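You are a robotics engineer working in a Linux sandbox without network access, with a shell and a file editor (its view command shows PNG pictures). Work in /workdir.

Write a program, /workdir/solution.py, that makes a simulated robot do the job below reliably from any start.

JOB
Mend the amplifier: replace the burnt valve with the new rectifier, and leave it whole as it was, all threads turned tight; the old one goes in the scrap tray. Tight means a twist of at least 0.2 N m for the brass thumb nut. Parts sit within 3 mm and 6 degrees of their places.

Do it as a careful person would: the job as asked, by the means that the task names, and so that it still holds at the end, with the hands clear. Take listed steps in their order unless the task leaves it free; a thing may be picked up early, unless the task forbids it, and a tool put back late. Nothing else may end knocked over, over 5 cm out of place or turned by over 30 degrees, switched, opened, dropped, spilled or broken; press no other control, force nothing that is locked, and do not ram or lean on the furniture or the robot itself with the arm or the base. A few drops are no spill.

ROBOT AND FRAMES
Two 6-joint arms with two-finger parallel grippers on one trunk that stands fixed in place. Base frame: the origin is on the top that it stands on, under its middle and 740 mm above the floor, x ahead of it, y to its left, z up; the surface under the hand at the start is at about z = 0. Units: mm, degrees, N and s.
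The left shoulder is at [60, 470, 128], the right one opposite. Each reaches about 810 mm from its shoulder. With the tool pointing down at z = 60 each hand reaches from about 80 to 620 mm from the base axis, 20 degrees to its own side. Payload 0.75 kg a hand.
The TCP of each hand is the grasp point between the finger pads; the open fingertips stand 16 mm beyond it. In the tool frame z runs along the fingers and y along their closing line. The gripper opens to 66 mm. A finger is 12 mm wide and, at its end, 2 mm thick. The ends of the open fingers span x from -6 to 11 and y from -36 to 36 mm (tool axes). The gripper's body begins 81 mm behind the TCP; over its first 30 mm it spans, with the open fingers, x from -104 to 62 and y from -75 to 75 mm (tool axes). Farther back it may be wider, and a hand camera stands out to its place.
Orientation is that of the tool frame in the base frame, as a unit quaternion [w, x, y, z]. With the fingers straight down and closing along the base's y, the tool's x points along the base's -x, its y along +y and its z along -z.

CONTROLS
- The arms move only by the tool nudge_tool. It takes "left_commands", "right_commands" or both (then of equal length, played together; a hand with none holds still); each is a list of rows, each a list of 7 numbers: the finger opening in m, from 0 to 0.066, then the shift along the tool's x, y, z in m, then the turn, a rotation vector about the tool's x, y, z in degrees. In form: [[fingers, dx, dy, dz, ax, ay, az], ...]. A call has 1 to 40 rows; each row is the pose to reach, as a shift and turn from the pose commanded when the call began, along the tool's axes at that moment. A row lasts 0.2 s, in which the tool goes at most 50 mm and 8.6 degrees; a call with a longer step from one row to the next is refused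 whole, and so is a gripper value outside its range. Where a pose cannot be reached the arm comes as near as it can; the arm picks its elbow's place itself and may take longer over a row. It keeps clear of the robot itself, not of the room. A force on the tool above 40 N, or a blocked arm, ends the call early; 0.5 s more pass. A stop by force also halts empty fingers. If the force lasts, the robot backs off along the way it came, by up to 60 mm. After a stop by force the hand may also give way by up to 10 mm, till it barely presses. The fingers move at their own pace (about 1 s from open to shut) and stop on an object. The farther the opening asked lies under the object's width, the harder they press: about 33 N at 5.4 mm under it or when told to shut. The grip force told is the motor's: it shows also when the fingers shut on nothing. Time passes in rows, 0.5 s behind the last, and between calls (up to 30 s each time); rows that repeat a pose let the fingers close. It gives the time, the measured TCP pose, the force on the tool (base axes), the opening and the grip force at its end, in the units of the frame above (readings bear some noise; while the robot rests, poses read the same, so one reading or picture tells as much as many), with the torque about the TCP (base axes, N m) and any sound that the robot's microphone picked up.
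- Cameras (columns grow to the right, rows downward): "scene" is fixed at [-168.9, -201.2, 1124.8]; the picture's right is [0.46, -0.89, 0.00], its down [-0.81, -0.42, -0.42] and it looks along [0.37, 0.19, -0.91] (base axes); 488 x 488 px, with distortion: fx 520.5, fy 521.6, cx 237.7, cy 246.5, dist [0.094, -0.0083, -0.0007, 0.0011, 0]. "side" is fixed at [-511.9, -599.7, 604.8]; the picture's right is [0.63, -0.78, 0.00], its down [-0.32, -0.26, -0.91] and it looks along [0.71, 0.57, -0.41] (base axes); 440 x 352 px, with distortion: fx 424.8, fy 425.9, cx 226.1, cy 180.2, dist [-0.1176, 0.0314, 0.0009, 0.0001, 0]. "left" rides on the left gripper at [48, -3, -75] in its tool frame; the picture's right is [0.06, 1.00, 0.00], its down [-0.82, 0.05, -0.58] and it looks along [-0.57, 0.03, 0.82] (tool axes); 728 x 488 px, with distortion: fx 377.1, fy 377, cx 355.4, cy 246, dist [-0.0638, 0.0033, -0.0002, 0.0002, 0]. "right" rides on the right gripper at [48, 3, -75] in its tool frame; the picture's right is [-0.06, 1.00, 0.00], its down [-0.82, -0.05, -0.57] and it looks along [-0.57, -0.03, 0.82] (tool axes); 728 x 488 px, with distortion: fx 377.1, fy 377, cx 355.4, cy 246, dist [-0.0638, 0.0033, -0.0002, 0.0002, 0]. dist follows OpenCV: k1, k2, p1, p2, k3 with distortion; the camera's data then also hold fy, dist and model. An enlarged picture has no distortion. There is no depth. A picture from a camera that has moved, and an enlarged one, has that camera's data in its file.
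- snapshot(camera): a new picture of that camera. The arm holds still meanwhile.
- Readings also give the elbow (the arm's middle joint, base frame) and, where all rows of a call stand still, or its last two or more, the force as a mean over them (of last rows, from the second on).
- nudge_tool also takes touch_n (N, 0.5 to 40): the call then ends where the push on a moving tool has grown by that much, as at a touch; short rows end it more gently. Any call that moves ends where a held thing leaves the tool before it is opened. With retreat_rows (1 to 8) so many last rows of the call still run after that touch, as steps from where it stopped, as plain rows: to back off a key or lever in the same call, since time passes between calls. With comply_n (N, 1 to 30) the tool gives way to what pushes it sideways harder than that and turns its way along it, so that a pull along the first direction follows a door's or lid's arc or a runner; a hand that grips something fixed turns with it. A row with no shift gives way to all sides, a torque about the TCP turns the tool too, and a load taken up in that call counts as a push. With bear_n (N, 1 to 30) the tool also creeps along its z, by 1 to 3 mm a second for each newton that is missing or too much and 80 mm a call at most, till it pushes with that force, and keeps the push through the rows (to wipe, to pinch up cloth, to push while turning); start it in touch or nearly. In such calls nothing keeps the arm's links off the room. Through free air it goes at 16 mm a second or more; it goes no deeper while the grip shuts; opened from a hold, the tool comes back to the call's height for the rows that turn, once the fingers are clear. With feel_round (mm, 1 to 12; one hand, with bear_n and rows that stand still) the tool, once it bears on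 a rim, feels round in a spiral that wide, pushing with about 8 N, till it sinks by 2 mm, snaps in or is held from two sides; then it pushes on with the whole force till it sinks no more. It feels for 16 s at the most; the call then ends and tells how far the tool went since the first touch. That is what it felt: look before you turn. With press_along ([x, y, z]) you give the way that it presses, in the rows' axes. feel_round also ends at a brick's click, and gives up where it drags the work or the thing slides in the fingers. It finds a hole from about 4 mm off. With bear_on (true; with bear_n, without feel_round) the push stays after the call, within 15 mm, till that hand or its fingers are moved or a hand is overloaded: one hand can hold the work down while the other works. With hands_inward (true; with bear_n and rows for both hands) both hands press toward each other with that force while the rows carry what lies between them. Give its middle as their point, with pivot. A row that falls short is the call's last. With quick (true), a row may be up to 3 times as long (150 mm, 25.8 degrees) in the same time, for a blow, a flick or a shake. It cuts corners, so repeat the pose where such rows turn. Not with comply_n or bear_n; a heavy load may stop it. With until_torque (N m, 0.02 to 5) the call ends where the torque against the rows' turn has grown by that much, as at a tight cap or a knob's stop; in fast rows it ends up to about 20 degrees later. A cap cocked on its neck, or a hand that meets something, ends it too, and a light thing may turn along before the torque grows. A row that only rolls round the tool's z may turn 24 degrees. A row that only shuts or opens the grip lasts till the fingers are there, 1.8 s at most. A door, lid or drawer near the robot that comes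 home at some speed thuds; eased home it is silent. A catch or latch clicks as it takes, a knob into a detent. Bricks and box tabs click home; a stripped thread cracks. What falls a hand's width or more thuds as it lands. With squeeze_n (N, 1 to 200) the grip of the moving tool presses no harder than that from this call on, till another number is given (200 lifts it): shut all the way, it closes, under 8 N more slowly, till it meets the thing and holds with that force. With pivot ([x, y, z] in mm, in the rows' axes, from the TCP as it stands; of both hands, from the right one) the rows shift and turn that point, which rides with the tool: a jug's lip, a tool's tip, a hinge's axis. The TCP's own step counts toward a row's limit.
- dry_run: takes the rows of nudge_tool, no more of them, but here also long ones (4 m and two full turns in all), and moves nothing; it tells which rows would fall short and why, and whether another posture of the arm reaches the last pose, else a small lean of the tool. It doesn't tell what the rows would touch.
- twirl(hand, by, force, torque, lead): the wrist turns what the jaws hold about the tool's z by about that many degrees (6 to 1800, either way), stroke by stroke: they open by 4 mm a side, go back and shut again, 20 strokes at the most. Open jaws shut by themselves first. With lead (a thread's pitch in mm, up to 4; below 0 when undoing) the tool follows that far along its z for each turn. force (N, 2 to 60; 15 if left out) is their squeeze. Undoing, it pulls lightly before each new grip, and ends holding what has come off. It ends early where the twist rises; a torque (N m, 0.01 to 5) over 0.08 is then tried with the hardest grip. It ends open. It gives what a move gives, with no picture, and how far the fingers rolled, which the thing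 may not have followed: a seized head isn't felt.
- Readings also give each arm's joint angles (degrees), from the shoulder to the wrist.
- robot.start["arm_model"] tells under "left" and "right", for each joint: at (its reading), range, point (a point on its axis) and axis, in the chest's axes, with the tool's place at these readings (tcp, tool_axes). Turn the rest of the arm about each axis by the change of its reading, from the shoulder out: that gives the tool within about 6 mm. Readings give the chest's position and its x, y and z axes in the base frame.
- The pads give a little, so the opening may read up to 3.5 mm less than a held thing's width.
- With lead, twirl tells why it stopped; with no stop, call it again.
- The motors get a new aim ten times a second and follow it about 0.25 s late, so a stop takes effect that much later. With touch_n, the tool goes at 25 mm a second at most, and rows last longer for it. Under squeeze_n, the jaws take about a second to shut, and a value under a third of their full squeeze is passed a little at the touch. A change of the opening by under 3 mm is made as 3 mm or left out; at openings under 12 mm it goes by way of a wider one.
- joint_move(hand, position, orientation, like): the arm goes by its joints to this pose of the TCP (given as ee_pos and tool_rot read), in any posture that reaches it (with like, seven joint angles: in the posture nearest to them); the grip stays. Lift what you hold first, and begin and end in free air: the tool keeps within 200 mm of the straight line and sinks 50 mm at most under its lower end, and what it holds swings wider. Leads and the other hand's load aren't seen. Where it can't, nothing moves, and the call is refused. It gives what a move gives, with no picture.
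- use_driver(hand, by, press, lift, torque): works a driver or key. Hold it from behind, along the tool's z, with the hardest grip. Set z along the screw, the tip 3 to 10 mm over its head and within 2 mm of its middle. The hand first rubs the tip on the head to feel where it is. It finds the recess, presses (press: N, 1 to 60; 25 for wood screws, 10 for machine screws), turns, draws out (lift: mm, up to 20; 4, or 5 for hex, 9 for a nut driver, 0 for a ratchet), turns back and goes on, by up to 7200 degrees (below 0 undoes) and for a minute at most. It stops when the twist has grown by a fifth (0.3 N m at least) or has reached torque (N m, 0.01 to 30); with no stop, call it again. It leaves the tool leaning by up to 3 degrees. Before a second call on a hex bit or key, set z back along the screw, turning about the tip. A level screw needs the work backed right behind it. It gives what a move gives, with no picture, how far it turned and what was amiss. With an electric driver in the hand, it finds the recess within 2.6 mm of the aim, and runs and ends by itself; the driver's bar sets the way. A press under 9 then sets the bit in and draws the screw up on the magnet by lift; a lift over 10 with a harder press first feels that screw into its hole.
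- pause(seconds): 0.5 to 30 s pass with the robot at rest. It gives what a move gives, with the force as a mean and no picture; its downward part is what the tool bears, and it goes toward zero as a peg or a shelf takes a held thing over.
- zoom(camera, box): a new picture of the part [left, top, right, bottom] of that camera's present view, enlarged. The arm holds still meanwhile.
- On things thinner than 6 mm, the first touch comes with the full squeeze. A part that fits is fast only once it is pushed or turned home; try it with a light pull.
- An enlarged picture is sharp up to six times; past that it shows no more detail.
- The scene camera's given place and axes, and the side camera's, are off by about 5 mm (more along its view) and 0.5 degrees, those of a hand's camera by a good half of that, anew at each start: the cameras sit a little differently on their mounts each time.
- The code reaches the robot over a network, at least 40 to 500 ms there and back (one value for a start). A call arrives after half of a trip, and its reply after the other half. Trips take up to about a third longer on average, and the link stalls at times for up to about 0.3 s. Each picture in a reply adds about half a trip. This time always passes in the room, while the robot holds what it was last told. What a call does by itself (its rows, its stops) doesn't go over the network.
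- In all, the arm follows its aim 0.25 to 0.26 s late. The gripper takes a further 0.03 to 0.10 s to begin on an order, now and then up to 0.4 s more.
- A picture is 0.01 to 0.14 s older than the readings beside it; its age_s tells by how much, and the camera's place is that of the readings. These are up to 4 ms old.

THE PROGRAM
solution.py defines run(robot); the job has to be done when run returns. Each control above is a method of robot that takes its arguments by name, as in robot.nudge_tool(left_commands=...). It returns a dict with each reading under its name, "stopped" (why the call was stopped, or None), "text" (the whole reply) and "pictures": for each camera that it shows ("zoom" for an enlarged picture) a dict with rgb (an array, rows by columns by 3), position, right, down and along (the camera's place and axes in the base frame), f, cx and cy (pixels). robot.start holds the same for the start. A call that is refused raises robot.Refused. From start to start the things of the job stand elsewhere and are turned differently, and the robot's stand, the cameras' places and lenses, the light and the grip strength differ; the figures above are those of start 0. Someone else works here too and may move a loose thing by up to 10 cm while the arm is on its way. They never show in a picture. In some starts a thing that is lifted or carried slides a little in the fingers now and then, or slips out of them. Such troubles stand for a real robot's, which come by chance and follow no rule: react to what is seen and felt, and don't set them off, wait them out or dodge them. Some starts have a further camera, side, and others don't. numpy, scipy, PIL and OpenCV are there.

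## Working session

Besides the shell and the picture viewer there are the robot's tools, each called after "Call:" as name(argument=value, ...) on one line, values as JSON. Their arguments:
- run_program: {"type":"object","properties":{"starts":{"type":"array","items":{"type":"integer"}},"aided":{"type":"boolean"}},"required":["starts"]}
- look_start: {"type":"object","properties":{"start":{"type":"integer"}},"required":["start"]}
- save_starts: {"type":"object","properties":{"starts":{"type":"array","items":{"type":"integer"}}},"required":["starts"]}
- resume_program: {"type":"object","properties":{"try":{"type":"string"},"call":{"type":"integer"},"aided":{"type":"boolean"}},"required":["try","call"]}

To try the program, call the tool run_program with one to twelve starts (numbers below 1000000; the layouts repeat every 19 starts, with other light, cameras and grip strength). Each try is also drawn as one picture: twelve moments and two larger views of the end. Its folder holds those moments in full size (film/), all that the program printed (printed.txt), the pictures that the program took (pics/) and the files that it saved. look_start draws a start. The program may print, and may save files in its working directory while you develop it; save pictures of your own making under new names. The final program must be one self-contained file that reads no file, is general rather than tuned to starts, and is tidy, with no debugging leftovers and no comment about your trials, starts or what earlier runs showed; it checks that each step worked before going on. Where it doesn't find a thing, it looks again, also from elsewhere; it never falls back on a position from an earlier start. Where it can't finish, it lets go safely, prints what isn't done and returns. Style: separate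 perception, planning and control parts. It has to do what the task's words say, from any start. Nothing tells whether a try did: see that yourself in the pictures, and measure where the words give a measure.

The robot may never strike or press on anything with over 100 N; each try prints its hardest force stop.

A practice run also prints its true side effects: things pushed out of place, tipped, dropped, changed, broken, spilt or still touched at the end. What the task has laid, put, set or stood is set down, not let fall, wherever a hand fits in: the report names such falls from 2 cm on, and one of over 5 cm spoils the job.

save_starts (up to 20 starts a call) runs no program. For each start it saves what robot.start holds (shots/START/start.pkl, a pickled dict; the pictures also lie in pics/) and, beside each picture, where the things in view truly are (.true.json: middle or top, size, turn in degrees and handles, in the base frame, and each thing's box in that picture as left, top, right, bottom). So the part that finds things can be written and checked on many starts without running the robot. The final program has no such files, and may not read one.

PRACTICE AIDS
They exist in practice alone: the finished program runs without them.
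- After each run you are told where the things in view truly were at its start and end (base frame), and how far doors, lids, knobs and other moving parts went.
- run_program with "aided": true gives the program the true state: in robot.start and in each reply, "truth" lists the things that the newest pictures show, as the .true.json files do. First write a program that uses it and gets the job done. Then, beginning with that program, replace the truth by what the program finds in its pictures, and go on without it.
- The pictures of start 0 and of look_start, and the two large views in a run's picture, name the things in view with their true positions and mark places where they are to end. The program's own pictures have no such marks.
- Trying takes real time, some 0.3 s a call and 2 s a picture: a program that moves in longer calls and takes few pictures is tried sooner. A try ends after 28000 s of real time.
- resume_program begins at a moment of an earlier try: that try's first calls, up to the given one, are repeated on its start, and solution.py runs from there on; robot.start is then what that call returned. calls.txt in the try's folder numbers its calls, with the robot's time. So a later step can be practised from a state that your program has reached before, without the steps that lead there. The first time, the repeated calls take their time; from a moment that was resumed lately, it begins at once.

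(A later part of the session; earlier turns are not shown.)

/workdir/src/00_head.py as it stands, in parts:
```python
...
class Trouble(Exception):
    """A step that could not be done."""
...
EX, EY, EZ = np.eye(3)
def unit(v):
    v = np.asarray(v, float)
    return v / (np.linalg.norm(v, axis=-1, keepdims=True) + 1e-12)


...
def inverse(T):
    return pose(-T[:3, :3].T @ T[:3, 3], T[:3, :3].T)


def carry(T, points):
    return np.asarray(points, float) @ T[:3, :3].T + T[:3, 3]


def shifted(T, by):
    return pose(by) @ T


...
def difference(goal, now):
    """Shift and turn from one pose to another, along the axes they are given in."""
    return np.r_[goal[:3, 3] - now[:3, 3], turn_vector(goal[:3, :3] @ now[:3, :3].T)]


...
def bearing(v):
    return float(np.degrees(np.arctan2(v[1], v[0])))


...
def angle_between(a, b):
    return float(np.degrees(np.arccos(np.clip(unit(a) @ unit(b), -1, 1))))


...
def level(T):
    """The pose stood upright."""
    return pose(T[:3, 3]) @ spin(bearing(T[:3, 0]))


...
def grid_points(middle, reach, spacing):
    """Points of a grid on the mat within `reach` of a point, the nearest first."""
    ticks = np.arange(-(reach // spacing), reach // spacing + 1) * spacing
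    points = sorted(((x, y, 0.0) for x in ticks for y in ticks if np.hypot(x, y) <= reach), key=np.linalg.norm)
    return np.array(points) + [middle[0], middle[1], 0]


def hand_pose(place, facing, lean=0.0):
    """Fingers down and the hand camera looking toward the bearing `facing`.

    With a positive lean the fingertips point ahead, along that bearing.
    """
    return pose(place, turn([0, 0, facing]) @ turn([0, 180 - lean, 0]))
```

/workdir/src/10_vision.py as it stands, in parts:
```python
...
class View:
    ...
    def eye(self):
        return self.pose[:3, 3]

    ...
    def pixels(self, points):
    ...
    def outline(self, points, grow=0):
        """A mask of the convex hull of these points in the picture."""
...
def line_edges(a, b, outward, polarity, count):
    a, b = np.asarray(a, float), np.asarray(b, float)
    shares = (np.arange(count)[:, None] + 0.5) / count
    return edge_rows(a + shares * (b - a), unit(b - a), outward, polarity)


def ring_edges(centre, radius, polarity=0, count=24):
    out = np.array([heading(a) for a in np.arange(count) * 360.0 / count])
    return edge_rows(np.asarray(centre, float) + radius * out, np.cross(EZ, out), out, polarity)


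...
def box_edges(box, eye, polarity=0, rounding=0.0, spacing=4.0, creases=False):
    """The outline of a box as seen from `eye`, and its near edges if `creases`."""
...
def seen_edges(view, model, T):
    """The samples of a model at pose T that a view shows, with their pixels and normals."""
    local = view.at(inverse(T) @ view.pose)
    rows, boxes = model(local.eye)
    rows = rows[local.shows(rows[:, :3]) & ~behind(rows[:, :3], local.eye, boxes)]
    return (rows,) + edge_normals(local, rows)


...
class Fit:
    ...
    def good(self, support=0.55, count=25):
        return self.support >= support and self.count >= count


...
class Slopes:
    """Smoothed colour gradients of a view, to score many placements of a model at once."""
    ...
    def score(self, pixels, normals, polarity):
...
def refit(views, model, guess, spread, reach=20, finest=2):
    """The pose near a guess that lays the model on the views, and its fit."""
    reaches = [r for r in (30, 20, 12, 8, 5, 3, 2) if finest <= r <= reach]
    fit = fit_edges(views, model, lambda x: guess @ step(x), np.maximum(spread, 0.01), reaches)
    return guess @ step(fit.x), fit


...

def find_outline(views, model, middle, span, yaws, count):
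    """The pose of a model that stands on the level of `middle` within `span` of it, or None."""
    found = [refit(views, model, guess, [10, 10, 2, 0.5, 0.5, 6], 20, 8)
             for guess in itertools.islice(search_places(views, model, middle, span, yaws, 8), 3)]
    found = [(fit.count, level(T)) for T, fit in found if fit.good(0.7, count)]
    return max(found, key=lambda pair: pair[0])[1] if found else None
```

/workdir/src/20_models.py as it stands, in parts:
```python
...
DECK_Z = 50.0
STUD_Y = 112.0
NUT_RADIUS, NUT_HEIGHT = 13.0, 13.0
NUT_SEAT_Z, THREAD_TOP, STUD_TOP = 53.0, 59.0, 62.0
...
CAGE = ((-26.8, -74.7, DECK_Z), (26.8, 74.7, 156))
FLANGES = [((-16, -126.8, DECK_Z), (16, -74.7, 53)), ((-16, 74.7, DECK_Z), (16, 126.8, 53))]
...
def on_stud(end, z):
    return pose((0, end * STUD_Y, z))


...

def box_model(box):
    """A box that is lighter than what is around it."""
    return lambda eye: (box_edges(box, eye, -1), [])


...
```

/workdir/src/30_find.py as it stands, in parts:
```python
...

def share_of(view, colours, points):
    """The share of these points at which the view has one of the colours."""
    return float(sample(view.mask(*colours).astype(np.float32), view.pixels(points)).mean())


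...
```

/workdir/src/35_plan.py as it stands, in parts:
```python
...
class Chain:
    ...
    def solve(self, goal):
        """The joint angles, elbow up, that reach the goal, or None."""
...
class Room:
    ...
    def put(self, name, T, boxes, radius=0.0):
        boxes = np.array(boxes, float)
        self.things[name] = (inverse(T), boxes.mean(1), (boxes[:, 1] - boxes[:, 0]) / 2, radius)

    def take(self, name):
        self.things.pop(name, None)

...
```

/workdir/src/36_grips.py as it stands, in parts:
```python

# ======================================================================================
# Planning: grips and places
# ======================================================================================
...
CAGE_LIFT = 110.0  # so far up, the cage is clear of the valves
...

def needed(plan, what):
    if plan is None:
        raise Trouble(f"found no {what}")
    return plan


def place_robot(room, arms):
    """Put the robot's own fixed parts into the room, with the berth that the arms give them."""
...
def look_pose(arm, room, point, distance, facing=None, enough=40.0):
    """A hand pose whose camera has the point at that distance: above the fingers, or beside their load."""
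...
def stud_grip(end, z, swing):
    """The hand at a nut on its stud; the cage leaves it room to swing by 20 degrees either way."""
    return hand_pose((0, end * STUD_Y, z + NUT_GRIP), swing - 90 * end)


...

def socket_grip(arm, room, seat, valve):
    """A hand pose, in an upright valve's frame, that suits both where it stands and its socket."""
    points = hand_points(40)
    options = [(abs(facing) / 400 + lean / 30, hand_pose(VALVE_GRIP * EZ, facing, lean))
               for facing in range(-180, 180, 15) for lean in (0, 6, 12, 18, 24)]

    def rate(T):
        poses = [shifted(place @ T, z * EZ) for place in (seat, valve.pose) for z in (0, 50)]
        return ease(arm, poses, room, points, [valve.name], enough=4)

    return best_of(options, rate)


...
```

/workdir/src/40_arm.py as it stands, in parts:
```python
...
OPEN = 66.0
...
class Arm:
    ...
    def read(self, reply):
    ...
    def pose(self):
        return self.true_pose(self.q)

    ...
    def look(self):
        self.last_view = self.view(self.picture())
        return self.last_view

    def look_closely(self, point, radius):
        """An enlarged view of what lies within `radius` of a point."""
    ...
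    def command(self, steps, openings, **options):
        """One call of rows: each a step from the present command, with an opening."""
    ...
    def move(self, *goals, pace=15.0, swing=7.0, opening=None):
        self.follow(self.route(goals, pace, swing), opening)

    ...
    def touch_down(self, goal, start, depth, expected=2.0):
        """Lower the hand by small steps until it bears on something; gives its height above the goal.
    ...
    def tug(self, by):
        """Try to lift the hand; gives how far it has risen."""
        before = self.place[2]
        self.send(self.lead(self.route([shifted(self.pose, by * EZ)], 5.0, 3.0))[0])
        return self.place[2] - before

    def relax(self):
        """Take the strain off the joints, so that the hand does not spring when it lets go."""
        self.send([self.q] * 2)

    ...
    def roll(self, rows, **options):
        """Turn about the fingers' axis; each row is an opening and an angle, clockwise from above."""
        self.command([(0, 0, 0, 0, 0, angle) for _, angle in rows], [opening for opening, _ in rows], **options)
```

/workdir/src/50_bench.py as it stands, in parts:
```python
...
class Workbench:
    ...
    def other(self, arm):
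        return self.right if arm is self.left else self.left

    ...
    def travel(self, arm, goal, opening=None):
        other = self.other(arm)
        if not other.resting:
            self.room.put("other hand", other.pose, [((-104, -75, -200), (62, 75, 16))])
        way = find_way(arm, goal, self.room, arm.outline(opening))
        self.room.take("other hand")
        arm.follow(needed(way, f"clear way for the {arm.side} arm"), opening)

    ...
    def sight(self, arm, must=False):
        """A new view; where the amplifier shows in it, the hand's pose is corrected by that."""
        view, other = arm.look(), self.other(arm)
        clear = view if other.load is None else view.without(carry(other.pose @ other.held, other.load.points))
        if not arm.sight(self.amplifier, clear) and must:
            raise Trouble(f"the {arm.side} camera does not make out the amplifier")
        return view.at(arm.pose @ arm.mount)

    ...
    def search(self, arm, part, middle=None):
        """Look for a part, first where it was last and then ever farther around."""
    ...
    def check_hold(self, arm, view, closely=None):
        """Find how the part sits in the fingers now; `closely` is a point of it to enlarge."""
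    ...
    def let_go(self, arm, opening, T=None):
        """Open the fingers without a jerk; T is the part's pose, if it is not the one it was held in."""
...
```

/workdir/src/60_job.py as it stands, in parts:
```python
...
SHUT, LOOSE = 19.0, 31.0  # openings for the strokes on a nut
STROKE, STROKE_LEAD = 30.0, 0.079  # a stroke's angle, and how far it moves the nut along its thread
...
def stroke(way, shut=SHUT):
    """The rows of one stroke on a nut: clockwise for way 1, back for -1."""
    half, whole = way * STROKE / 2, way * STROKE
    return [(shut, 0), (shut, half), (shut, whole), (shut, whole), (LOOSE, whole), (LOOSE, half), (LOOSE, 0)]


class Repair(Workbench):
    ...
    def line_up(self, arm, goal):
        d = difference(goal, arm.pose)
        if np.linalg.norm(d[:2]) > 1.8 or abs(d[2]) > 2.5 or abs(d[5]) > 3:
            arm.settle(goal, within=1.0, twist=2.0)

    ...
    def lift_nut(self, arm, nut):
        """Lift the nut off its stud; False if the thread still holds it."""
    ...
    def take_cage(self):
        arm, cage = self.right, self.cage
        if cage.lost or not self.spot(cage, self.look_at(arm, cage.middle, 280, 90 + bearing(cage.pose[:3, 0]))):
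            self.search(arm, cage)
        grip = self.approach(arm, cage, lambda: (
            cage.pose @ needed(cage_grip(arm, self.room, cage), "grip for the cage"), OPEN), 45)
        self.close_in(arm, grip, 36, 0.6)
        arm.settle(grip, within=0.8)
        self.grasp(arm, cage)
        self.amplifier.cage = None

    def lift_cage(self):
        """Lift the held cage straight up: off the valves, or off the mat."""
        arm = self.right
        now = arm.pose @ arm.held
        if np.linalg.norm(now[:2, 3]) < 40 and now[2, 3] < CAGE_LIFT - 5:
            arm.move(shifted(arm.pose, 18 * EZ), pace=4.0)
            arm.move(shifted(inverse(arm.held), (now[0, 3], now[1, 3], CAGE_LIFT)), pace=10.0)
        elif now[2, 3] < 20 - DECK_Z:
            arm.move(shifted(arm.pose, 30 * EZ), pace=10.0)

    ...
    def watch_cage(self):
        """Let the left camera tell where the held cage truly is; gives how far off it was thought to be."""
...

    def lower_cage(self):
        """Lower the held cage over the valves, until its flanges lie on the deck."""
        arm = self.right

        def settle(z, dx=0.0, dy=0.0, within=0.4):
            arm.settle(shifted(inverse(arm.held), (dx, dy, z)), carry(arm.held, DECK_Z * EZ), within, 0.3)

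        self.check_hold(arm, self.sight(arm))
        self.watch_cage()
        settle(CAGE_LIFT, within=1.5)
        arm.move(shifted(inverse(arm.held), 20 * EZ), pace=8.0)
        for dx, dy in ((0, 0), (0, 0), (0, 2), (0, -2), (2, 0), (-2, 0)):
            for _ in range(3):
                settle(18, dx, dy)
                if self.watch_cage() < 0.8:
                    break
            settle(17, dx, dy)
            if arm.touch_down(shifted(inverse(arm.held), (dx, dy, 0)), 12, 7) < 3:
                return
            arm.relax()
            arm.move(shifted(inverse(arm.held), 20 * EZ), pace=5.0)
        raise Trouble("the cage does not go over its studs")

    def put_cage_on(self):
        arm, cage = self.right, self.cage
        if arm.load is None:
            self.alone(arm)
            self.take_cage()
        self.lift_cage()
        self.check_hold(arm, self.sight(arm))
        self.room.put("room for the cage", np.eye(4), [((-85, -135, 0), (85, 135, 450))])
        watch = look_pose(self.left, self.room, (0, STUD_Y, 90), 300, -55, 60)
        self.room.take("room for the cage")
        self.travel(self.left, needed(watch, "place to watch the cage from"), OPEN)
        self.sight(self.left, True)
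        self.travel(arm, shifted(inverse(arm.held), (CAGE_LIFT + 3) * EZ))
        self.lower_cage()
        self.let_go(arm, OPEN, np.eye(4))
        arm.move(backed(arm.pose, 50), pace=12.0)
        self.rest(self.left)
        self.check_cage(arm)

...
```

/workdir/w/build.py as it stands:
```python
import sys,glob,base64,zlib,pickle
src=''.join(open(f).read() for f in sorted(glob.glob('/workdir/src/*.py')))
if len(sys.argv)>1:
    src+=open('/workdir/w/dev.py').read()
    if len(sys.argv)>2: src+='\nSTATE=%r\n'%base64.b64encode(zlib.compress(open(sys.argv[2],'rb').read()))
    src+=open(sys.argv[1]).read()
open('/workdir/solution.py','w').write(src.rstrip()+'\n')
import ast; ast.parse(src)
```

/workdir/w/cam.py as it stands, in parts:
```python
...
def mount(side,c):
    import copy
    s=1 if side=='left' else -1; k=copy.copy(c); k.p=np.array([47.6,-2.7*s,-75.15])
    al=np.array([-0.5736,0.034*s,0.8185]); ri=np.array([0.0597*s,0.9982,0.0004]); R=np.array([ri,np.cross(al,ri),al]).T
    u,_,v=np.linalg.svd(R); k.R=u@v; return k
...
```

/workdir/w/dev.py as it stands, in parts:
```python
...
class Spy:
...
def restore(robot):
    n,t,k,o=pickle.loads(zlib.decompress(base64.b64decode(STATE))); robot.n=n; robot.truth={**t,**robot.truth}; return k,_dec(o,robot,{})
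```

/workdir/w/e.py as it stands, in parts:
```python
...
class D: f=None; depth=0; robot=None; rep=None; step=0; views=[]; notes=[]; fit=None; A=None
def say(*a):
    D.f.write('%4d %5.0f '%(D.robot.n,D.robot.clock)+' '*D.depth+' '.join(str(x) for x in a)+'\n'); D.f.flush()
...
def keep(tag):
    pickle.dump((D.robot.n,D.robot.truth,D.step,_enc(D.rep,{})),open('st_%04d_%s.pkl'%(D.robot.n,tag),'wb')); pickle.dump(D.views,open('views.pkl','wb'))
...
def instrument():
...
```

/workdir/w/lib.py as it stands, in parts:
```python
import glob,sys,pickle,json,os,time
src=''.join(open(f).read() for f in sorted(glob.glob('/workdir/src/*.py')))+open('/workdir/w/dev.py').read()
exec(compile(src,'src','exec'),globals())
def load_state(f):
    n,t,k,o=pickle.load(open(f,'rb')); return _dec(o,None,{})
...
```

View /tmp/m.png

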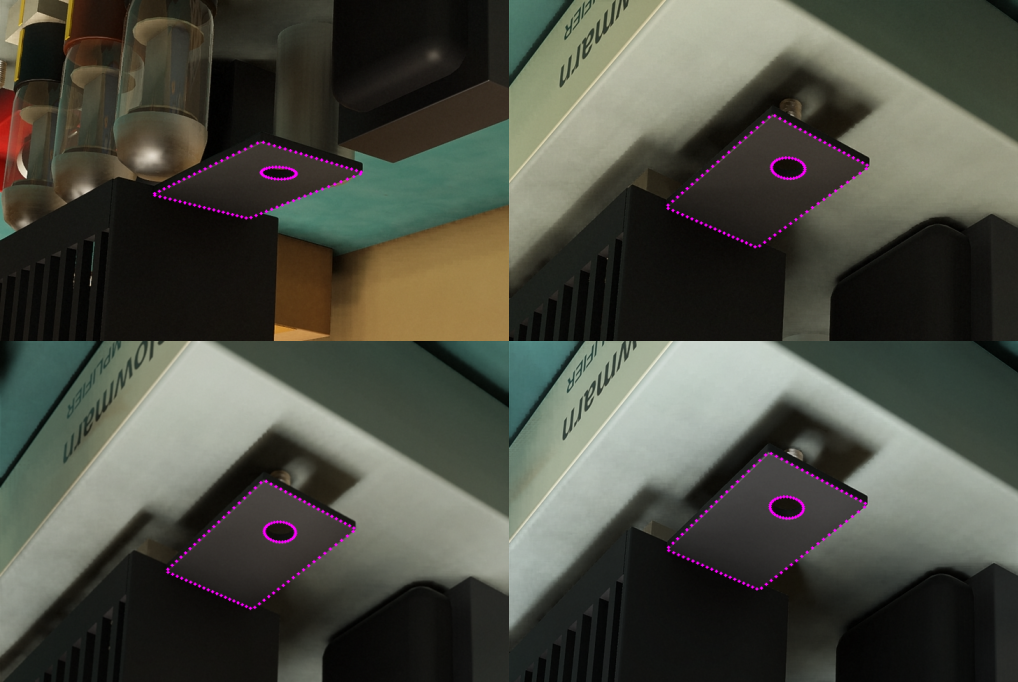

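```bash
cd /workdir && python3 - <<'E'
import re
def sub(p,a,b):
    p='/workdir/src/'+p; s=open(p).read(); assert s.count(a)==1,(p,a,s.count(a)); open(p,'w').write(s.replace(a,b))
sub('20_models.py','''def box_model(box):''','''def flange_model(eye):
    """The top face of the cage's left flange, with its hole."""
    corners = np.array([(-16, 75, 53), (-16, 127, 53), (16, 127, 53), (16, 75, 53)])
    rows = [ring_edges((0, STUD_Y, 53), 4.25, 0, 32)]
    for a, b, out in zip(corners, np.roll(corners, -1, 0), (-EX, EY, EX, -EY)):
        rows.append(line_edges(a, b, out, -1 if out @ (eye - a) > 0 or out[1] < 0 else 0, 20))
    return np.vstack(rows), [CAGE]


def held_cage_model(eye):
    """The edges of a cage that its shadow, right beneath it, is not mistaken for."""
    body = box_edges(CAGE, eye, 1, spacing=3)
    return np.vstack([body[body[:, 2] > DECK_Z + 4], flange_model(eye)[0]]), [CAGE] + FLANGES


def box_model(box):''')
sub('10_vision.py','''def find_outline(''','''def search_shift(view, model, guess, reach):
    """The guess shifted sideways, by up to `reach`, to where the model suits the view best."""
    rows, _, normals = seen_edges(view, model, guess)
    if not len(rows):
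        return guess
    shifts = grid_points((0, 0), reach, 1.0)
    scores = Slopes(view, 3.0).score(view.pixels(carry(guess, rows[:, :3]) + shifts[:, None]), normals, rows[:, 9])
    return shifted(guess, shifts[scores.argmax()])


def find_outline(''')
sub('30_find.py','''def share_of(''','''def find_held_cage(wholes, closes, guess):
    """The pose of the cage over the amplifier, from whole views and enlarged ones of its flange; or None."""
    alone = [refit([view], flange_model, search_shift(view, flange_model, guess, 18), [2, 2, 2, 1, 1, 1], 8, 3)
             for view in closes]
    if not all(fit.good(0.55) for _, fit in alone):
        return None
    hole = np.array([0, STUD_Y, FLANGES[1][1][2]])
    across = [np.eye(3) - np.outer(ray, ray) for ray in
              (unit(carry(T, hole) - view.eye) for (T, _), view in zip(alone, closes))]
    normal = sum(across) + 0.003 * np.eye(3)
    shift = np.linalg.solve(normal, sum(A @ (view.eye - carry(guess, hole)) for A, view in zip(across, closes)))
    T, fit = refit(wholes + closes, held_cage_model, shifted(guess, shift), [3, 3, 3, 2, 1, 1], 8)
    return T if fit.good(0.55, 150) else None


def share_of(''')
sub('60_job.py',re.search(r'    def watch_cage\(self\):.*?\n\n',open('/workdir/src/60_job.py').read(),re.S).group(0),'''    def watch_cage(self, posts):
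        """Let the left camera tell, from two posts, where the held cage truly is; gives by how much that is news."""
        left, right = self.left, self.right
        guess, wholes, closes = right.pose @ right.held, [], []
        for post in sorted(posts, key=lambda post: np.linalg.norm(post[:3, 3] - left.place)):
            if np.linalg.norm(post[:3, 3] - left.place) > 10:
                self.travel(left, post, OPEN)
            wholes.append(self.sight(left, True))
            closes.append(left.look_closely(carry(guess, (0, STUD_Y - 10, DECK_Z)), 45))
        T = needed(find_held_cage(wholes, closes, guess), "cage in the left camera's views")
        right.held = inverse(right.pose) @ T
        return np.linalg.norm(difference(T, guess)[:2])

''')
sub('60_job.py','def lower_cage(self):','def lower_cage(self, posts):')
sub('60_job.py','''        self.watch_cage()
''','''        self.watch_cage(posts)
''')
sub('60_job.py','if self.watch_cage() < 0.8','if self.watch_cage(posts) < 0.8')
sub('60_job.py','''        self.room.put("room for the cage", np.eye(4), [((-85, -135, 0), (85, 135, 450))])
        watch = look_pose(self.left, self.room, (0, STUD_Y, 90), 300, -55, 60)
        self.room.take("room for the cage")
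        self.travel(self.left, needed(watch, "place to watch the cage from"), OPEN)
        self.sight(self.left, True)
        self.travel(arm, shifted(inverse(arm.held), (CAGE_LIFT + 3) * EZ))
        self.lower_cage()
''','''        posts = needed(watching_posts(self.left, self.room), "places to watch the cage from")
        self.travel(self.left, posts[0], OPEN)
        self.sight(self.left, True)
        self.travel(arm, shifted(inverse(arm.held), (CAGE_LIFT + 3) * EZ))
        self.lower_cage(posts)
''')
sub('60_job.py','''        arm, cage = self.right, self.cage
        if arm.load is None:
            self.alone(arm)''','''        arm = self.right
        if arm.load is None:
            self.alone(arm)''')
sub('36_grips.py','''def socket_grip(''','''def watching_posts(arm, room):
    """Two poses from which the left camera sees the left flange of a cage that comes down, or None."""
    room = copy.deepcopy(room)
    room.put("cage and hand", np.eye(4), [((-85, -135, 0), (85, 135, 450))])
    posts = [look_pose(arm, room, (0, STUD_Y, 90), 300, facing, 60) for facing in (-45, -100)]
    return None if any(post is None for post in posts) else posts


def socket_grip(''')
sub('50_bench.py','''            self.room.put("other hand", other.pose, [((-104, -75, -200), (62, 75, 16))])
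''','''            points = other.outline()
            self.room.put("other hand", other.pose, [(points.min(0) - 70 * EZ, points.max(0))])
''')
sub('36_grips.py','''def needed(plan, what):
    if plan is None:
        raise Trouble(f"found no {what}")
    return plan


''','')
sub('00_head.py','''# ======================================================================================
# Geometry''','''def needed(found, what):
    if found is None:
        raise Trouble(f"found no {what}")
    return found


# ======================================================================================
# Geometry''')
E
cat > /tmp/a.py <<'E'
exec(open('/workdir/w/lib.py').read())
for f in sorted(glob.glob('/workdir/runs/025_start*/st_*step7.pkl')):
    r=load_state(f); place_robot(r.room,r.arms); [r.room.take(s+' plate') for s in('left','right')]
    P=watching_posts(r.left,r.room); e=[carry(T,r.left.mount[:3,3])-(0,112,70) for T in P]
    print(f[18:26],r.left.bench[:2,3].round(),[x.round() for x in e],round(angle_between(*e)),[round(bearing(-T[:3,0])) for T in P])
E
OMP_NUM_THREADS=1 python3 /tmp/a.py; grep -n "start_nut" -A42 runs/025_start57/log.txt | head -60 | cut -c1-170
```

```text
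start57/ [164. -45.] [array([-177.,  177.,  185.]), array([ 44., 247., 185.])] 44 [-45, -100]
start58/ [118.  51.] [array([-177.,  177.,  185.]), array([ 35., 197., 244.])] 41 [-45, -100]
start59/ [117.   6.] [array([-177.,  177.,  185.]), array([ 44., 247., 185.])] 44 [-45, -100]
start61/ [109. -31.] [array([-177.,  177.,  185.]), array([ 44., 247., 185.])] 44 [-45, -100]
start62/ [169.  56.] [array([-177.,  177.,  185.]), array([ 44., 247., 185.])] 44 [-45, -100]
start63/ [167.  61.] [array([-177.,  177.,  185.]), array([ 44., 247., 185.])] 44 [-45, -100]
start71/ [114.  13.] [array([-177.,  177.,  185.]), array([ 44., 247., 185.])] 44 [-45, -100]
771: 354   887 >start_nut  R right thumb nut
772- 354   887  >travel  R T([   0.  -112.3  109.1] b-75.0 z[ 0.2  0.  -1. ])
773- 355   892   . r [  -1.5 -114.7  105. ] z [-0.3 -0.4] f105.0 F [-2.8 -5.1 -1.2] Tz -0.06 w 23.2 gf 33.1 
774- 356   892  pic 57 right 
775- 356   892  sight R True 0.80/108 moved [-0.3 -0.4 -0.1 -0.   0.   0. ]
776- 356   892  >check_hold  R pic57 ([ 0.  0. 13.],22)
777- 357   892   pic 58 right zoom
778- 357   892  =check_hold -> True held T([-1.7  0.  20.9] b-89.7 z[-0.2  0.5 -1. ]) at T([  -1.5 -113.4   83.8] b14.7 z[-0.2  0.5  1. ]) 
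779- 357   892    fits 0.76/55 0.76/55 0.76/55 0.76/55 0.22/16 0.44/32 0.76/55 0.56/40
780- 358   894  . r [  -0.2 -111.    92.1] z [-0.3 -0.2] f105.2 F [-0.2  0.6  3.1] Tz -0.01 w 23.2 gf 32.8 
781- 359   894  pic 59 right 
782- 359   894  sight R True 0.68/81 moved [ 0.1  0.1 -0.2  0.  -0.   0. ]
783- 359   894  >settle R T([   0.5 -113.7   87.9] b-75.0 z[-0.  0. -1.]) [-1.7  0.  20.9] twist=2.00
784- 360   896   . r [   2.5 -114.6   85.7] z [ 0.1 -0.1] f104.9 F [1.6 5.8 0.2] Tz -0.05 w 23.2 gf 33.2 
785- 361   897   . r [   1.3 -114.8   86. ] z [ 0.  -0.2] f104.8 F [ 0.2 -0.4 -5.2] Tz 0.10 w 23.2 gf 33.1 
786- 362   898   . r [   0.3 -113.3   87.1] z [-0.2 -0. ] f104.6 F [ 0.4 -1.5 -3.8] Tz 0.05 w 23.2 gf 33.2 
787- 363   899   . r [   0.3 -113.1   87.4] z [-0.2  0. ] f104.6 F [ 0.1 -1.3 -4. ] Tz 0.03 w 23.2 gf 33.0 
788- 364   900   . r [   0.3 -112.9   87.6] z [-0.2  0.1] f104.6 F [ 0.5  1.1 -4.4] Tz 0.02 w 23.2 gf 33.1 
789- 365   901   . r [   0.3 -112.8   88.5] z [-0.2  0.2] f104.8 F [ 1.   3.5 -3.6] Tz -0.13 w 23.2 gf 32.7 
790- 366   902   . r [   1.2 -113.8   88.5] z [ 0.1 -0.1] f105.0 F [ 0.8  1.7 -2.8] Tz -0.01 w 23.2 gf 32.6 
791- 367   904   . r [  -0.  -113.3   88.6] z [ 0.1 -0.1] f105.0 F [ 1.7  2.9 -3.8] Tz 0.07 w 23.2 gf 33.4 
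792- 367   904  =settle -> 0.59  
793- 367   904  >touch_down R T([   0.5 -113.7   79.9] b-75.0 z[-0.  0. -1.]) 4.50 6 1.50
794- 368   905   . r [  -0.4 -114.    84.7] z [-0.3 -0.2] f105.1 F [-1.   1.6  2.8] Tz -0.07 w 23.2 gf 33.0 
795- 369   906   . r [   0.4 -113.6   82.6] z [-0.1  0.2] f105.0 F [-1.   0.4  1.9] Tz 0.00 w 23.2 gf 32.7 
796- 370   907   . r [   1.6 -113.8   82.3] z [0.3 0.1] f104.8 F [ 1.3 -0.1  6.4] Tz 0.03 w 23.2 gf 33.2 
797- 371   908   . r [   1.6 -113.7   82.1] z [0.3 0.3] f104.8 F [ 0.3 -0.8 13.4] Tz -0.07 w 23.2 gf 32.9 
798- 372   909   . r [   1.7 -113.5   82.1] z [0.4 0.5] f104.8 F [-0.2 -1.7 15.9] Tz -0.04 w 23.2 gf 32.8 
799- 373   910   . r [   1.5 -113.2   81.7] z [0.4 0.6] f104.8 F [-0.4 -3.8 17.9] Tz 0.00 w 23.2 gf 33.2 
800- 373   910  =touch_down -> 1.79  
801- 373   910  >let_go  R 31.00 T([   0. -112.   59.] b0.0 z[0. 0. 1.])
802- 374   911   . r [   1.7 -113.    81.7] z [0.5 0.7] f105.0 F [ 0.2 -0.7  1.3] Tz 0.06 w 22.8 gf 32.8 
803- 375   912   . r [   1.7 -113.    81.7] z [0.5 0.7] f105.0 F [0.3 0.  0.6] Tz 0.03 w 23.9 gf 3.6 
804- 376   913   . r [   1.8 -113.    81.7] z [0.5 0.7] f105.1 F [0.6 0.2 0.2] Tz 0.00 w 30.8 gf 0.1 
805- 376   913 >screw_down  R right thumb nut
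806- 376   913  >settle R T([   0. -112.   79.] b-75.0 z[-0.  0. -1.]) within=1.00 twist=2.00
807- 377   914   . r [   0.1 -111.9   78.8] z [0.4 0.3] f105.1 F [-1.  -5.6 -0.6] Tz 0.11 w 30.8 gf 0.0 
808- 377   914  =settle -> 0.16  
809- 377   914  >nut_height  R right thumb nut
810- 378   914   pic 60 right 
811- 378   914   sight R True 0.74/89 moved [-0.2  0.5 -0.3 -0.2  0.  -0. ]
812- 379   914   pic 61 right zoom
813- 379   914   !! TROUBLE the right thumb nut is not on its stud
```

```bash
cd /workdir && cat > w/x2.py <<'E'
def experiment(s):
    arm=s.left; nut=s.nuts[1]
    assert s.lift_nut(arm,nut)
    def over(z):
        T = stud_grip(arm.end, z, STROKE / 2) @ arm.held
        return pose(on_stud(arm.end, z)[:3, 3], level(T)[:3, :3]) @ inverse(arm.held)
    def tell(tag):
        arm.look(); say('TELL',tag,'est',(arm.pose@arm.held)[:3,3].round(1),'true',np.array(D.robot.truth['nut+1']['centre'])-D.A-[0,0,6.5],D.robot.truth['nut+1']['tilt'])
    for dx,dy in ((0,0),(1,0),(0,2),(-2,0),(0,-3),(2.5,2),(0,0)):
        say('TRIAL',dx,dy)
        s.travel(arm, over(88)); s.check_hold(arm, s.sight(arm, True), (NUT_HEIGHT * EZ, 22))
        arm.held = pose(arm.held[:3, 3], hand_pose((0, 0, 0), 0)[:3, :3].T)
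        arm.move(over(69), pace=6.0); s.sight(arm, True)
        arm.settle(shifted(over(65), (dx, dy, 0)), arm.held[:3, 3], twist=2.0)
        arm.command(np.zeros((3,6)),[0]*3,bear_n=6,feel_round=4); arm.aim=arm.q.copy()
        say('TEXT',arm.text.replace('\n',' | ')[:330]); tell('felt')
        arm.roll([(0,0),(0,10),(0,20),(0,30)],bear_n=5); arm.aim=arm.q.copy(); tell('turned')
        r=arm.tug(14); say('TELL tug',r)
        if r<7:
            arm.relax(); arm.roll([(0,-10),(0,-20),(0,-32)]); r=arm.tug(14); say('TELL tug2',r)
            for _ in range(4):
                if r>=7: break
                s.let_go(arm,LOOSE,on_stud(1,59)); s.line_up(arm,stud_grip(1,59,-15)); arm.roll(stroke(-1)*2); r=14*s.lift_nut(arm,nut)
def run(robot):
    D.robot=robot=Spy(robot); D.f=open('log.txt','w'); instrument()
    first,rep=restore(robot); D.rep=rep
    D.A=np.r_[np.array(robot.truth['amplifier chassis']['centre'][:2])-[40,0],0]
    try: experiment(rep)
    except Exception: say(traceback.format_exc()); print(traceback.format_exc()[-700:])
    finally: keep('end')
E
cat w/e.py w/x2.py > /tmp/e2.py; python3 w/build.py /tmp/e2.py runs/025_start60/st_0046_lift_nut.pkl
```

```text
(no output)
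```

Call:
resume_program(try="025_start60", call=46, aided=true)

```text
start 60: the program ran to its end; ended at 319 s after 28 calls; force stops 0; side effects: none; picture: runs/029_start60/film.png
truly, at the start (base frame, mm): valve cage middle [165.0, 60.0, 103.0], turned -90.0 degrees; output valve middle [165.0, 106.0, 99.0], turned -90.0 degrees; output valve middle [165.0, 14.0, 99.0], turned -90.0 degrees; rectifier middle [235.0, 391.0, 14.0], turned -64.0 degrees; brass thumb nut middle [165.0, 172.0, 60.0], turned -90.0 degrees; brass thumb nut middle [165.0, -52.0, 60.0], turned -90.0 degrees; burnt valve middle [165.0, 60.0, 99.0], turned -90.0 degrees; amp scrap top [265.0, -220.0, 4.0], turned -90.0 degrees; amplifier chassis middle [205.0, 60.0, 56.0], turned -90.0 degrees; valve stand middle [235.0, 290.0, 9.0], turned -90.0 degrees; leaflet middle [449.0, 383.0, 133.0], turned -99.0 degrees; valve socket carton middle [515.0, -400.0, 40.0], turned -94.0 degrees; scrap tray middle [265.0, -220.0, 15.0], turned -90.0 degrees; packing slip carton middle [510.0, -730.0, 25.0], turned -86.0 degrees
truly, at the end (base frame, mm): valve cage middle [164.0, 60.0, 103.0], turned -90.0 degrees; output valve middle [165.0, 106.0, 99.0], turned -90.0 degrees; output valve middle [165.0, 14.0, 99.0], turned -90.0 degrees; rectifier middle [235.0, 391.0, 14.0], turned -64.0 degrees; brass thumb nut middle [162.0, 191.0, 62.0], turned -2.0 degrees; brass thumb nut middle [165.0, -52.0, 60.0], turned -90.0 degrees; burnt valve middle [165.0, 60.0, 99.0], turned -90.0 degrees; amp scrap top [265.0, -220.0, 4.0], turned -90.0 degrees; amplifier chassis middle [205.0, 60.0, 56.0], turned -90.0 degrees; valve stand middle [235.0, 290.0, 9.0], turned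 -90.0 degrees; leaflet middle [449.0, 383.0, 133.0], turned -99.0 degrees; scrap tray middle [265.0, -220.0, 15.0], turned -90.0 degrees; valve socket carton middle [515.0, -400.0, 40.0], turned -94.0 degrees
py", line 2544, in experiment
    s.let_go(arm,LOOSE,on_stud(1,59)); s.line_up(arm,stud_grip(1,59,-15)); arm.roll(stroke(-1)*2); r=14*s.lift_nut(arm,nut)
                                                                                                        ~~~~~~~~~~^^^^^^^^^
  File "solution.py", line 2448, in g
    try: r=f(*a,**k)
           ~^^^^^^^^
  File "solution.py", line 1969, in lift_nut
    self.grasp(arm, nut)
    ~~~~~~~~~~^^^^^^^^^^
  File "solution.py", line 2448, in g
    try: r=f(*a,**k)
           ~^^^^^^^^
  File "solution.py", line 1754, in grasp
    raise Trouble(f"the fingers have missed the {part.name}")
<run_path>.Trouble: the fingers have missed the left thumb nut
```

```bash
cd /workdir && grep -n "TRIAL" -A45 runs/029_start60/log.txt | cut -c1-420 | head -48
```

```text
9:  49   272 TRIAL 0 0
10-  49   272 >travel  L T([ -0.1 111.7 107.8] b105.0 z[ 0.5  0.2 -1. ])
11-  50   274  . l [  0.  111.4 108.6] z [0.5 0.4] f-74.5 F [-2.   5.9 -1.6] Tz -0.04 w 22.6 gf 32.9 
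12-  51   274 pic 1 left 
13-  51   274 sight L True 0.91/156 moved [ 0.2 -0.  -0.   0.   0.  -0. ]
14-  51   274 >check_hold  L pic1 ([ 0.  0. 13.],22)
15-  52   274  pic 2 left zoom
16-  52   274 =check_hold -> True held T([ 0.2 -0.  20.4] b75.5 z[ 0.   0.8 -1. ]) at T([  0.4 111.   88.3] b30.0 z[ 0.2 -0.1  1. ]) 
17-  52   274   fits 0.88/63 0.88/63 0.88/63 0.88/63 0.43/31 0.88/63 0.88/63 0.53/38
18-  53   276 . l [  0.  111.3  90.6] z [ 0.1 -0.3] f-75.1 F [-0.6 -0.2  2.9] Tz 0.01 w 22.6 gf 32.8 
19-  54   276 pic 3 left 
20-  54   276 sight L True 0.84/132 moved [ 0.1 -0.   0.  -0.   0.   0. ]
21-  54   276 >settle L T([  0.1 111.8  85.4] b105.0 z[ 0. -0. -1.]) [ 0.2 -0.  20.4] twist=2.00
22-  55   277  . l [  0.3 110.9  86.6] z [ 0.1 -0.4] f-75.1 F [ 0.4 -0.8  2. ] Tz 0.01 w 22.6 gf 33.5 
23-  56   278  . l [  0.2 111.7  85.3] z [-0.  -0.1] f-75.1 F [-0.8 -1.   2.2] Tz 0.00 w 22.6 gf 33.5 
24-  56   278 =settle -> 0.15  
25-  57   296 . l [  0.3 111.6  77.6] z [-0.2  1. ] f-74.2 F [-2.5 15.5 11.4] Tz -0.12 w 22.6 gf 32.4 
26-  57   296 TEXT clock: 296.2 | left_ee_pos: [167.4, 178.2, 80.5] | left_tool_rot: [-0.026, 0.583, 0.812, 0.001] | left_force: [-2.5, 15.5, 11.4] | left_mean force: [-1.46, -1.26, 8.47] | left_ft_torque: [-0.33, 0.11, -0.12] | left_grip_width: 22.6 | left_gripper_force: 32.4 | left_joint angles: [68.8, -0.1, 0.0, 119.7, 1.8, 63.0, -3.5] | left_e
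27-  58   296 pic 4 left 
28-  58   296 TELL felt est [ -0.1 111.3  57. ] true [  0.  112.   58.5] 0
29-  59   298 . l [  0.1 111.8  77.4] z [-0.3  1.3] f-103.7 F [-3.  12.2  7. ] Tz 0.12 w 22.6 gf 32.9 
30-  60   298 pic 5 left 
31-  60   298 TELL turned est [ -0.4 111.3  57. ] true [  0.  112.   58.5] 0
32-  60   298 >tug L 14
33-  61   299  . l [ -0.1 111.6  78.6] z [-0.4  1.9] f-103.9 F [ -0.3   3.4 -24.6] Tz 0.02 w 22.6 gf 32.3 
34-  61   299 =tug -> 1.23  
35-  61   299 TELL tug 1.234857645331516
36-  62   300 . l [ -0.5 111.3  77.8] z [-0.5  2.1] f-104.0 F [-1.  10.5  5.7] Tz 0.21 w 22.6 gf 32.8 
37-  63   301 . l [ -0.3 111.1  77.7] z [-0.3  2. ] f-75.5 F [-0.7 18.1  4.8] Tz -1.52 w 22.6 gf 32.9 
38-  63   301 >tug L 14
39-  64   302  . l [ -1.9 112.7  82.7] z [-0.8  3.2] f-73.2 F [-1.1  7.2 -8.6] Tz -0.31 w 22.6 gf 32.7 
40-  64   302 =tug -> 5.03  
41-  64   302 TELL tug2 5.034109150009797
42-  64   302 >let_go  L 31.00 T([  0. 112.  59.] b0.0 z[0. 0. 1.])
43-  65   303  . l [ -1.9 113.2  81.9] z [-0.7  3.5] f-73.7 F [-0.5 12.9  3.9] Tz -0.21 w 22.6 gf 33.1 
44-  66   304  . l [ -1.3 113.3  81.4] z [-0.7  3.5] f-74.1 F [-0.5 11.8  3.9] Tz -0.15 w 23.2 gf 5.5 
45-  67   306  . l [  0.6 114.2  81.4] z [-0.7  3.6] f-73.9 F [-0.3 11.9  4.3] Tz -0.27 w 30.7 gf 0.1 
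46-  67   306 >settle L T([  0. 112.  79.] b75.0 z[-0. -0. -1.]) within=1.00 twist=2.00
47-  68   308  . l [  1.5 109.2  76.5] z [ 0.  -0.1] f-105.2 F [ 2.9 -2.3  1.6] Tz 0.24 w 31.3 gf 0.0 
48-  69   309  . l [ -0.5 109.8  79. ] z [-0.  -0.4] f-105.3 F [ 4.5 -4.9 -2.1] Tz 0.03 w 31.3 gf 0.5 
49-  70   310  . l [ -2.  111.4  79.1] z [0.1 0.2] f-105.6 F [ 3.2 -3.5 -0.5] Tz 0.00 w 31.3 gf 0.1 
50-  71   311  . l [ -1.5 111.7  79.2] z [0.4 0.3] f-105.9 F [ 2.4 -3.8 -1.1] Tz 0.03 w 31.3 gf 0.0 
51-  72   312  . l [ -0.4 112.1  79.3] z [0.8 0.4] f-106.2 F [ 1.4 -4.7 -0.9] Tz 0.04 w 31.3 gf 0.1 
52-  72   312 =settle -> 0.43  
53-  73   317 . l [  0.  112.5  79.3] z [1.1 0.5] f-105.8 F [ 1.6 -3.9 -1. ] Tz 0.10 w 31.3 gf 0.1 
54-  73   317 >lift_nut  L left thumb nut
```

```bash
cd /workdir && python3 - <<'E'
s=open('w/x2.py').read()
a=s.index('    for dx,dy in'); b=s.index('def run(')
s=s[:a]+'''    for dx,dy in ((0,0),(1,0),(0,1.5),(-1.5,0),(0,-1.5),(2,0),(0,-2.2),(-2.5,0),(0,3),(0,0)):
        say('TRIAL',dx,dy)
        s.travel(arm, over(88)); s.check_hold(arm, s.sight(arm, True), (NUT_HEIGHT * EZ, 22))
        arm.held = pose(arm.held[:3, 3], hand_pose((0, 0, 0), 0)[:3, :3].T)
        arm.move(over(69), pace=6.0); s.sight(arm, True)
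        arm.settle(shifted(over(66), (dx, dy, 0)), arm.held[:3, 3], twist=2.0)
        h=arm.touch_down(shifted(over(THREAD_TOP), (dx, dy, 0)), 4.5, 6, 1.5); tell('down %.1f F%s'%(h,arm.force))
        arm.roll([(0,10),(0,20),(0,28)]); say('TELL turned',(arm.pose@arm.held)[:3,3].round(1),arm.force,arm.torque[2])
        arm.relax()
        r=arm.tug(12); say('TELL tug %.1f'%r,arm.force)
        if r<6:
            for _ in range(4):
                if arm.load: s.let_go(arm,LOOSE,on_stud(1,59))
                s.line_up(arm,stud_grip(1,59,-15)); arm.roll(stroke(-1)*3)
                if s.lift_nut(arm,nut): break
'''+s[b:]
open('w/x2.py','w').write(s)
E
cat w/e.py w/x2.py > /tmp/e2.py; python3 w/build.py /tmp/e2.py runs/025_start60/st_0046_lift_nut.pkl
```

```text
(no output)
```

Call:
resume_program(try="025_start60", call=46, aided=true)

```text
start 60: the program ran to its end; ended at 493 s after 221 calls; force stops 0; side effects: amp nut l is still touched; picture: runs/030_start60/film.png
truly, at the start (base frame, mm): valve cage middle [165.0, 60.0, 103.0], turned -90.0 degrees; output valve middle [165.0, 106.0, 99.0], turned -90.0 degrees; output valve middle [165.0, 14.0, 99.0], turned -90.0 degrees; rectifier middle [235.0, 391.0, 14.0], turned -64.0 degrees; brass thumb nut middle [165.0, 172.0, 60.0], turned -90.0 degrees; brass thumb nut middle [165.0, -52.0, 60.0], turned -90.0 degrees; burnt valve middle [165.0, 60.0, 99.0], turned -90.0 degrees; amp scrap top [265.0, -220.0, 4.0], turned -90.0 degrees; amplifier chassis middle [205.0, 60.0, 56.0], turned -90.0 degrees; valve stand middle [235.0, 290.0, 9.0], turned -90.0 degrees; leaflet middle [449.0, 383.0, 133.0], turned -99.0 degrees; valve socket carton middle [515.0, -400.0, 40.0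], turned -94.0 degrees; scrap tray middle [265.0, -220.0, 15.0], turned -90.0 degrees; packing slip carton middle [510.0, -730.0, 25.0], turned -86.0 degrees
truly, at the end (base frame, mm): valve cage middle [165.0, 60.0, 103.0], turned -90.0 degrees; output valve middle [165.0, 106.0, 99.0], turned -90.0 degrees; output valve middle [165.0, 14.0, 99.0], turned -90.0 degrees; rectifier middle [235.0, 391.0, 14.0], turned -64.0 degrees; brass thumb nut middle [164.0, 175.0, 96.0], turned 4.0 degrees; brass thumb nut middle [165.0, -52.0, 60.0], turned -90.0 degrees; burnt valve middle [165.0, 60.0, 99.0], turned -90.0 degrees; amp scrap top [265.0, -220.0, 4.0], turned -90.0 degrees; amplifier chassis middle [205.0, 60.0, 56.0], turned -90.0 degrees; valve stand middle [235.0, 290.0, 9.0], turned -90.0 degrees; leaflet middle [449.0, 383.0, 133.0], turned -99.0 degrees; scrap tray middle [265.0, -220.0, 15.0], turned -90.0 degrees; valve socket carton middle [515.0, -400.0, 40.0], turned -94.0 degrees
```

```bash
cd /workdir && grep "TRIAL\|TELL\|TROUBLE" runs/030_start60/log.txt | cut -c1-200
```

```text
  49   272 TRIAL 0 0
  67   288 TELL down -0.6 F[ 0.1  3.5 10.9] est [  0.2 111.2  58.3] true [  0.  112.   58.5] 0
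  68   289 TELL turned [  0.1 112.2  58.3] [-1.8  4.8 10.7] 0.08
  70   291 TELL tug 2.1 [  2.2  -5.  -25.1]
  77   305 TRIAL 1 0
  95   320 TELL down 2.9 F[-0.4  2.9 14.8] est [  1.6 109.9  61.6] true [  1.  111.   61.5] 0
  96   322 TELL turned [  1.  108.5  61.8] [-0.6  0.9 12.8] 0.11
  98   324 TELL tug 10.7 [ 0.1 -0.7 -5.1]
  98   324 TRIAL 0 1.5
 116   338 TELL down -0.4 F[-1.  -1.   6.1] est [ -0.  110.9  58.5] true [  0.  112.   58.5] 0
 117   340 TELL turned [  0.1 112.   58.5] [ 0.4 -0.7  7.3] 0.11
 119   342 TELL tug 2.4 [  2.5  -5.4 -25. ]
 128   358 TRIAL -1.5 0
 143   370 TELL down 1.9 F[-1.9  3.9 19. ] est [ -1.4 109.6  61.1] true [ -2.  111.   61.5] 1
 144   372 TELL turned [ -1.7 108.7  61.1] [-2.  4. 19.] 0.07
 146   374 TELL tug 10.4 [ 0.9  0.8 -4.6]
 146   374 TRIAL 0 -1.5
 160   384 TELL down 2.0 F[-1.3  2.9 19. ] est [  1.2 108.7  60.8] true [  1.  110.   61.5] 2
 161   386 TELL turned [  0.7 107.5  60.9] [-2.1  1.8 13.1] 0.07
 163   388 TELL tug 10.8 [ 0.6  0.1 -3.7]
 163   388 TRIAL 2 0
 178   400 TELL down 2.7 F[-1.1  4.  16.2] est [  2.7 110.1  61.5] true [  3.  111.   61.5] 2
 179   401 TELL turned [  2.7 107.9  61.4] [-2.3 -0.1 12.6] 0.06
 181   403 TELL tug 10.2 [ 0.5 -0.3 -5.1]
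 181   403 TRIAL 0 -2.2
 197   416 TELL down 2.1 F[-1.7  5.7 21.1] est [  0.1 108.7  61.1] true [  0.  110.   61.5] 2
 198   417 TELL turned [  0.5 106.6  61.2] [-2.2  4.  18. ] 0.45
 200   420 TELL tug 10.2 [ 0.4  0.2 -4.9]
 200   420 TRIAL -2.5 0
 212   428 TELL down 2.5 F[-2.8  5.5 16. ] est [ -3.4 110.   61.5] true [ -3.  111.   62.5] 3
 213   430 TELL turned [ -2.4 109.   61.3] [-2.2  1.2 14.2] 0.11
 215   432 TELL tug 9.8 [ 0.7 -0.5 -5.7]
 215   432 TRIAL 0 3
 233   446 TELL down -0.2 F[-0.4 -1.1  8.8] est [  0.2 111.4  58.4] true [  0.  112.   58.5] 0
 234   448 TELL turned [  0.2 112.3  58.6] [-0.3  0.2  9.9] 0.15
 236   450 TELL tug 2.1 [  2.7  -5.8 -25.3]
 243   465 TRIAL 0 0
 256   475 TELL down -0.9 F[ 1.   1.5 11.9] est [ -0.2 111.6  57.8] true [  0.  112.   58.5] 0
 257   476 TELL turned [  0.2 112.9  58. ] [0.4 2.8 7.6] 0.15
 259   478 TELL tug 1.8 [  2.3  -5.  -23.6]
```

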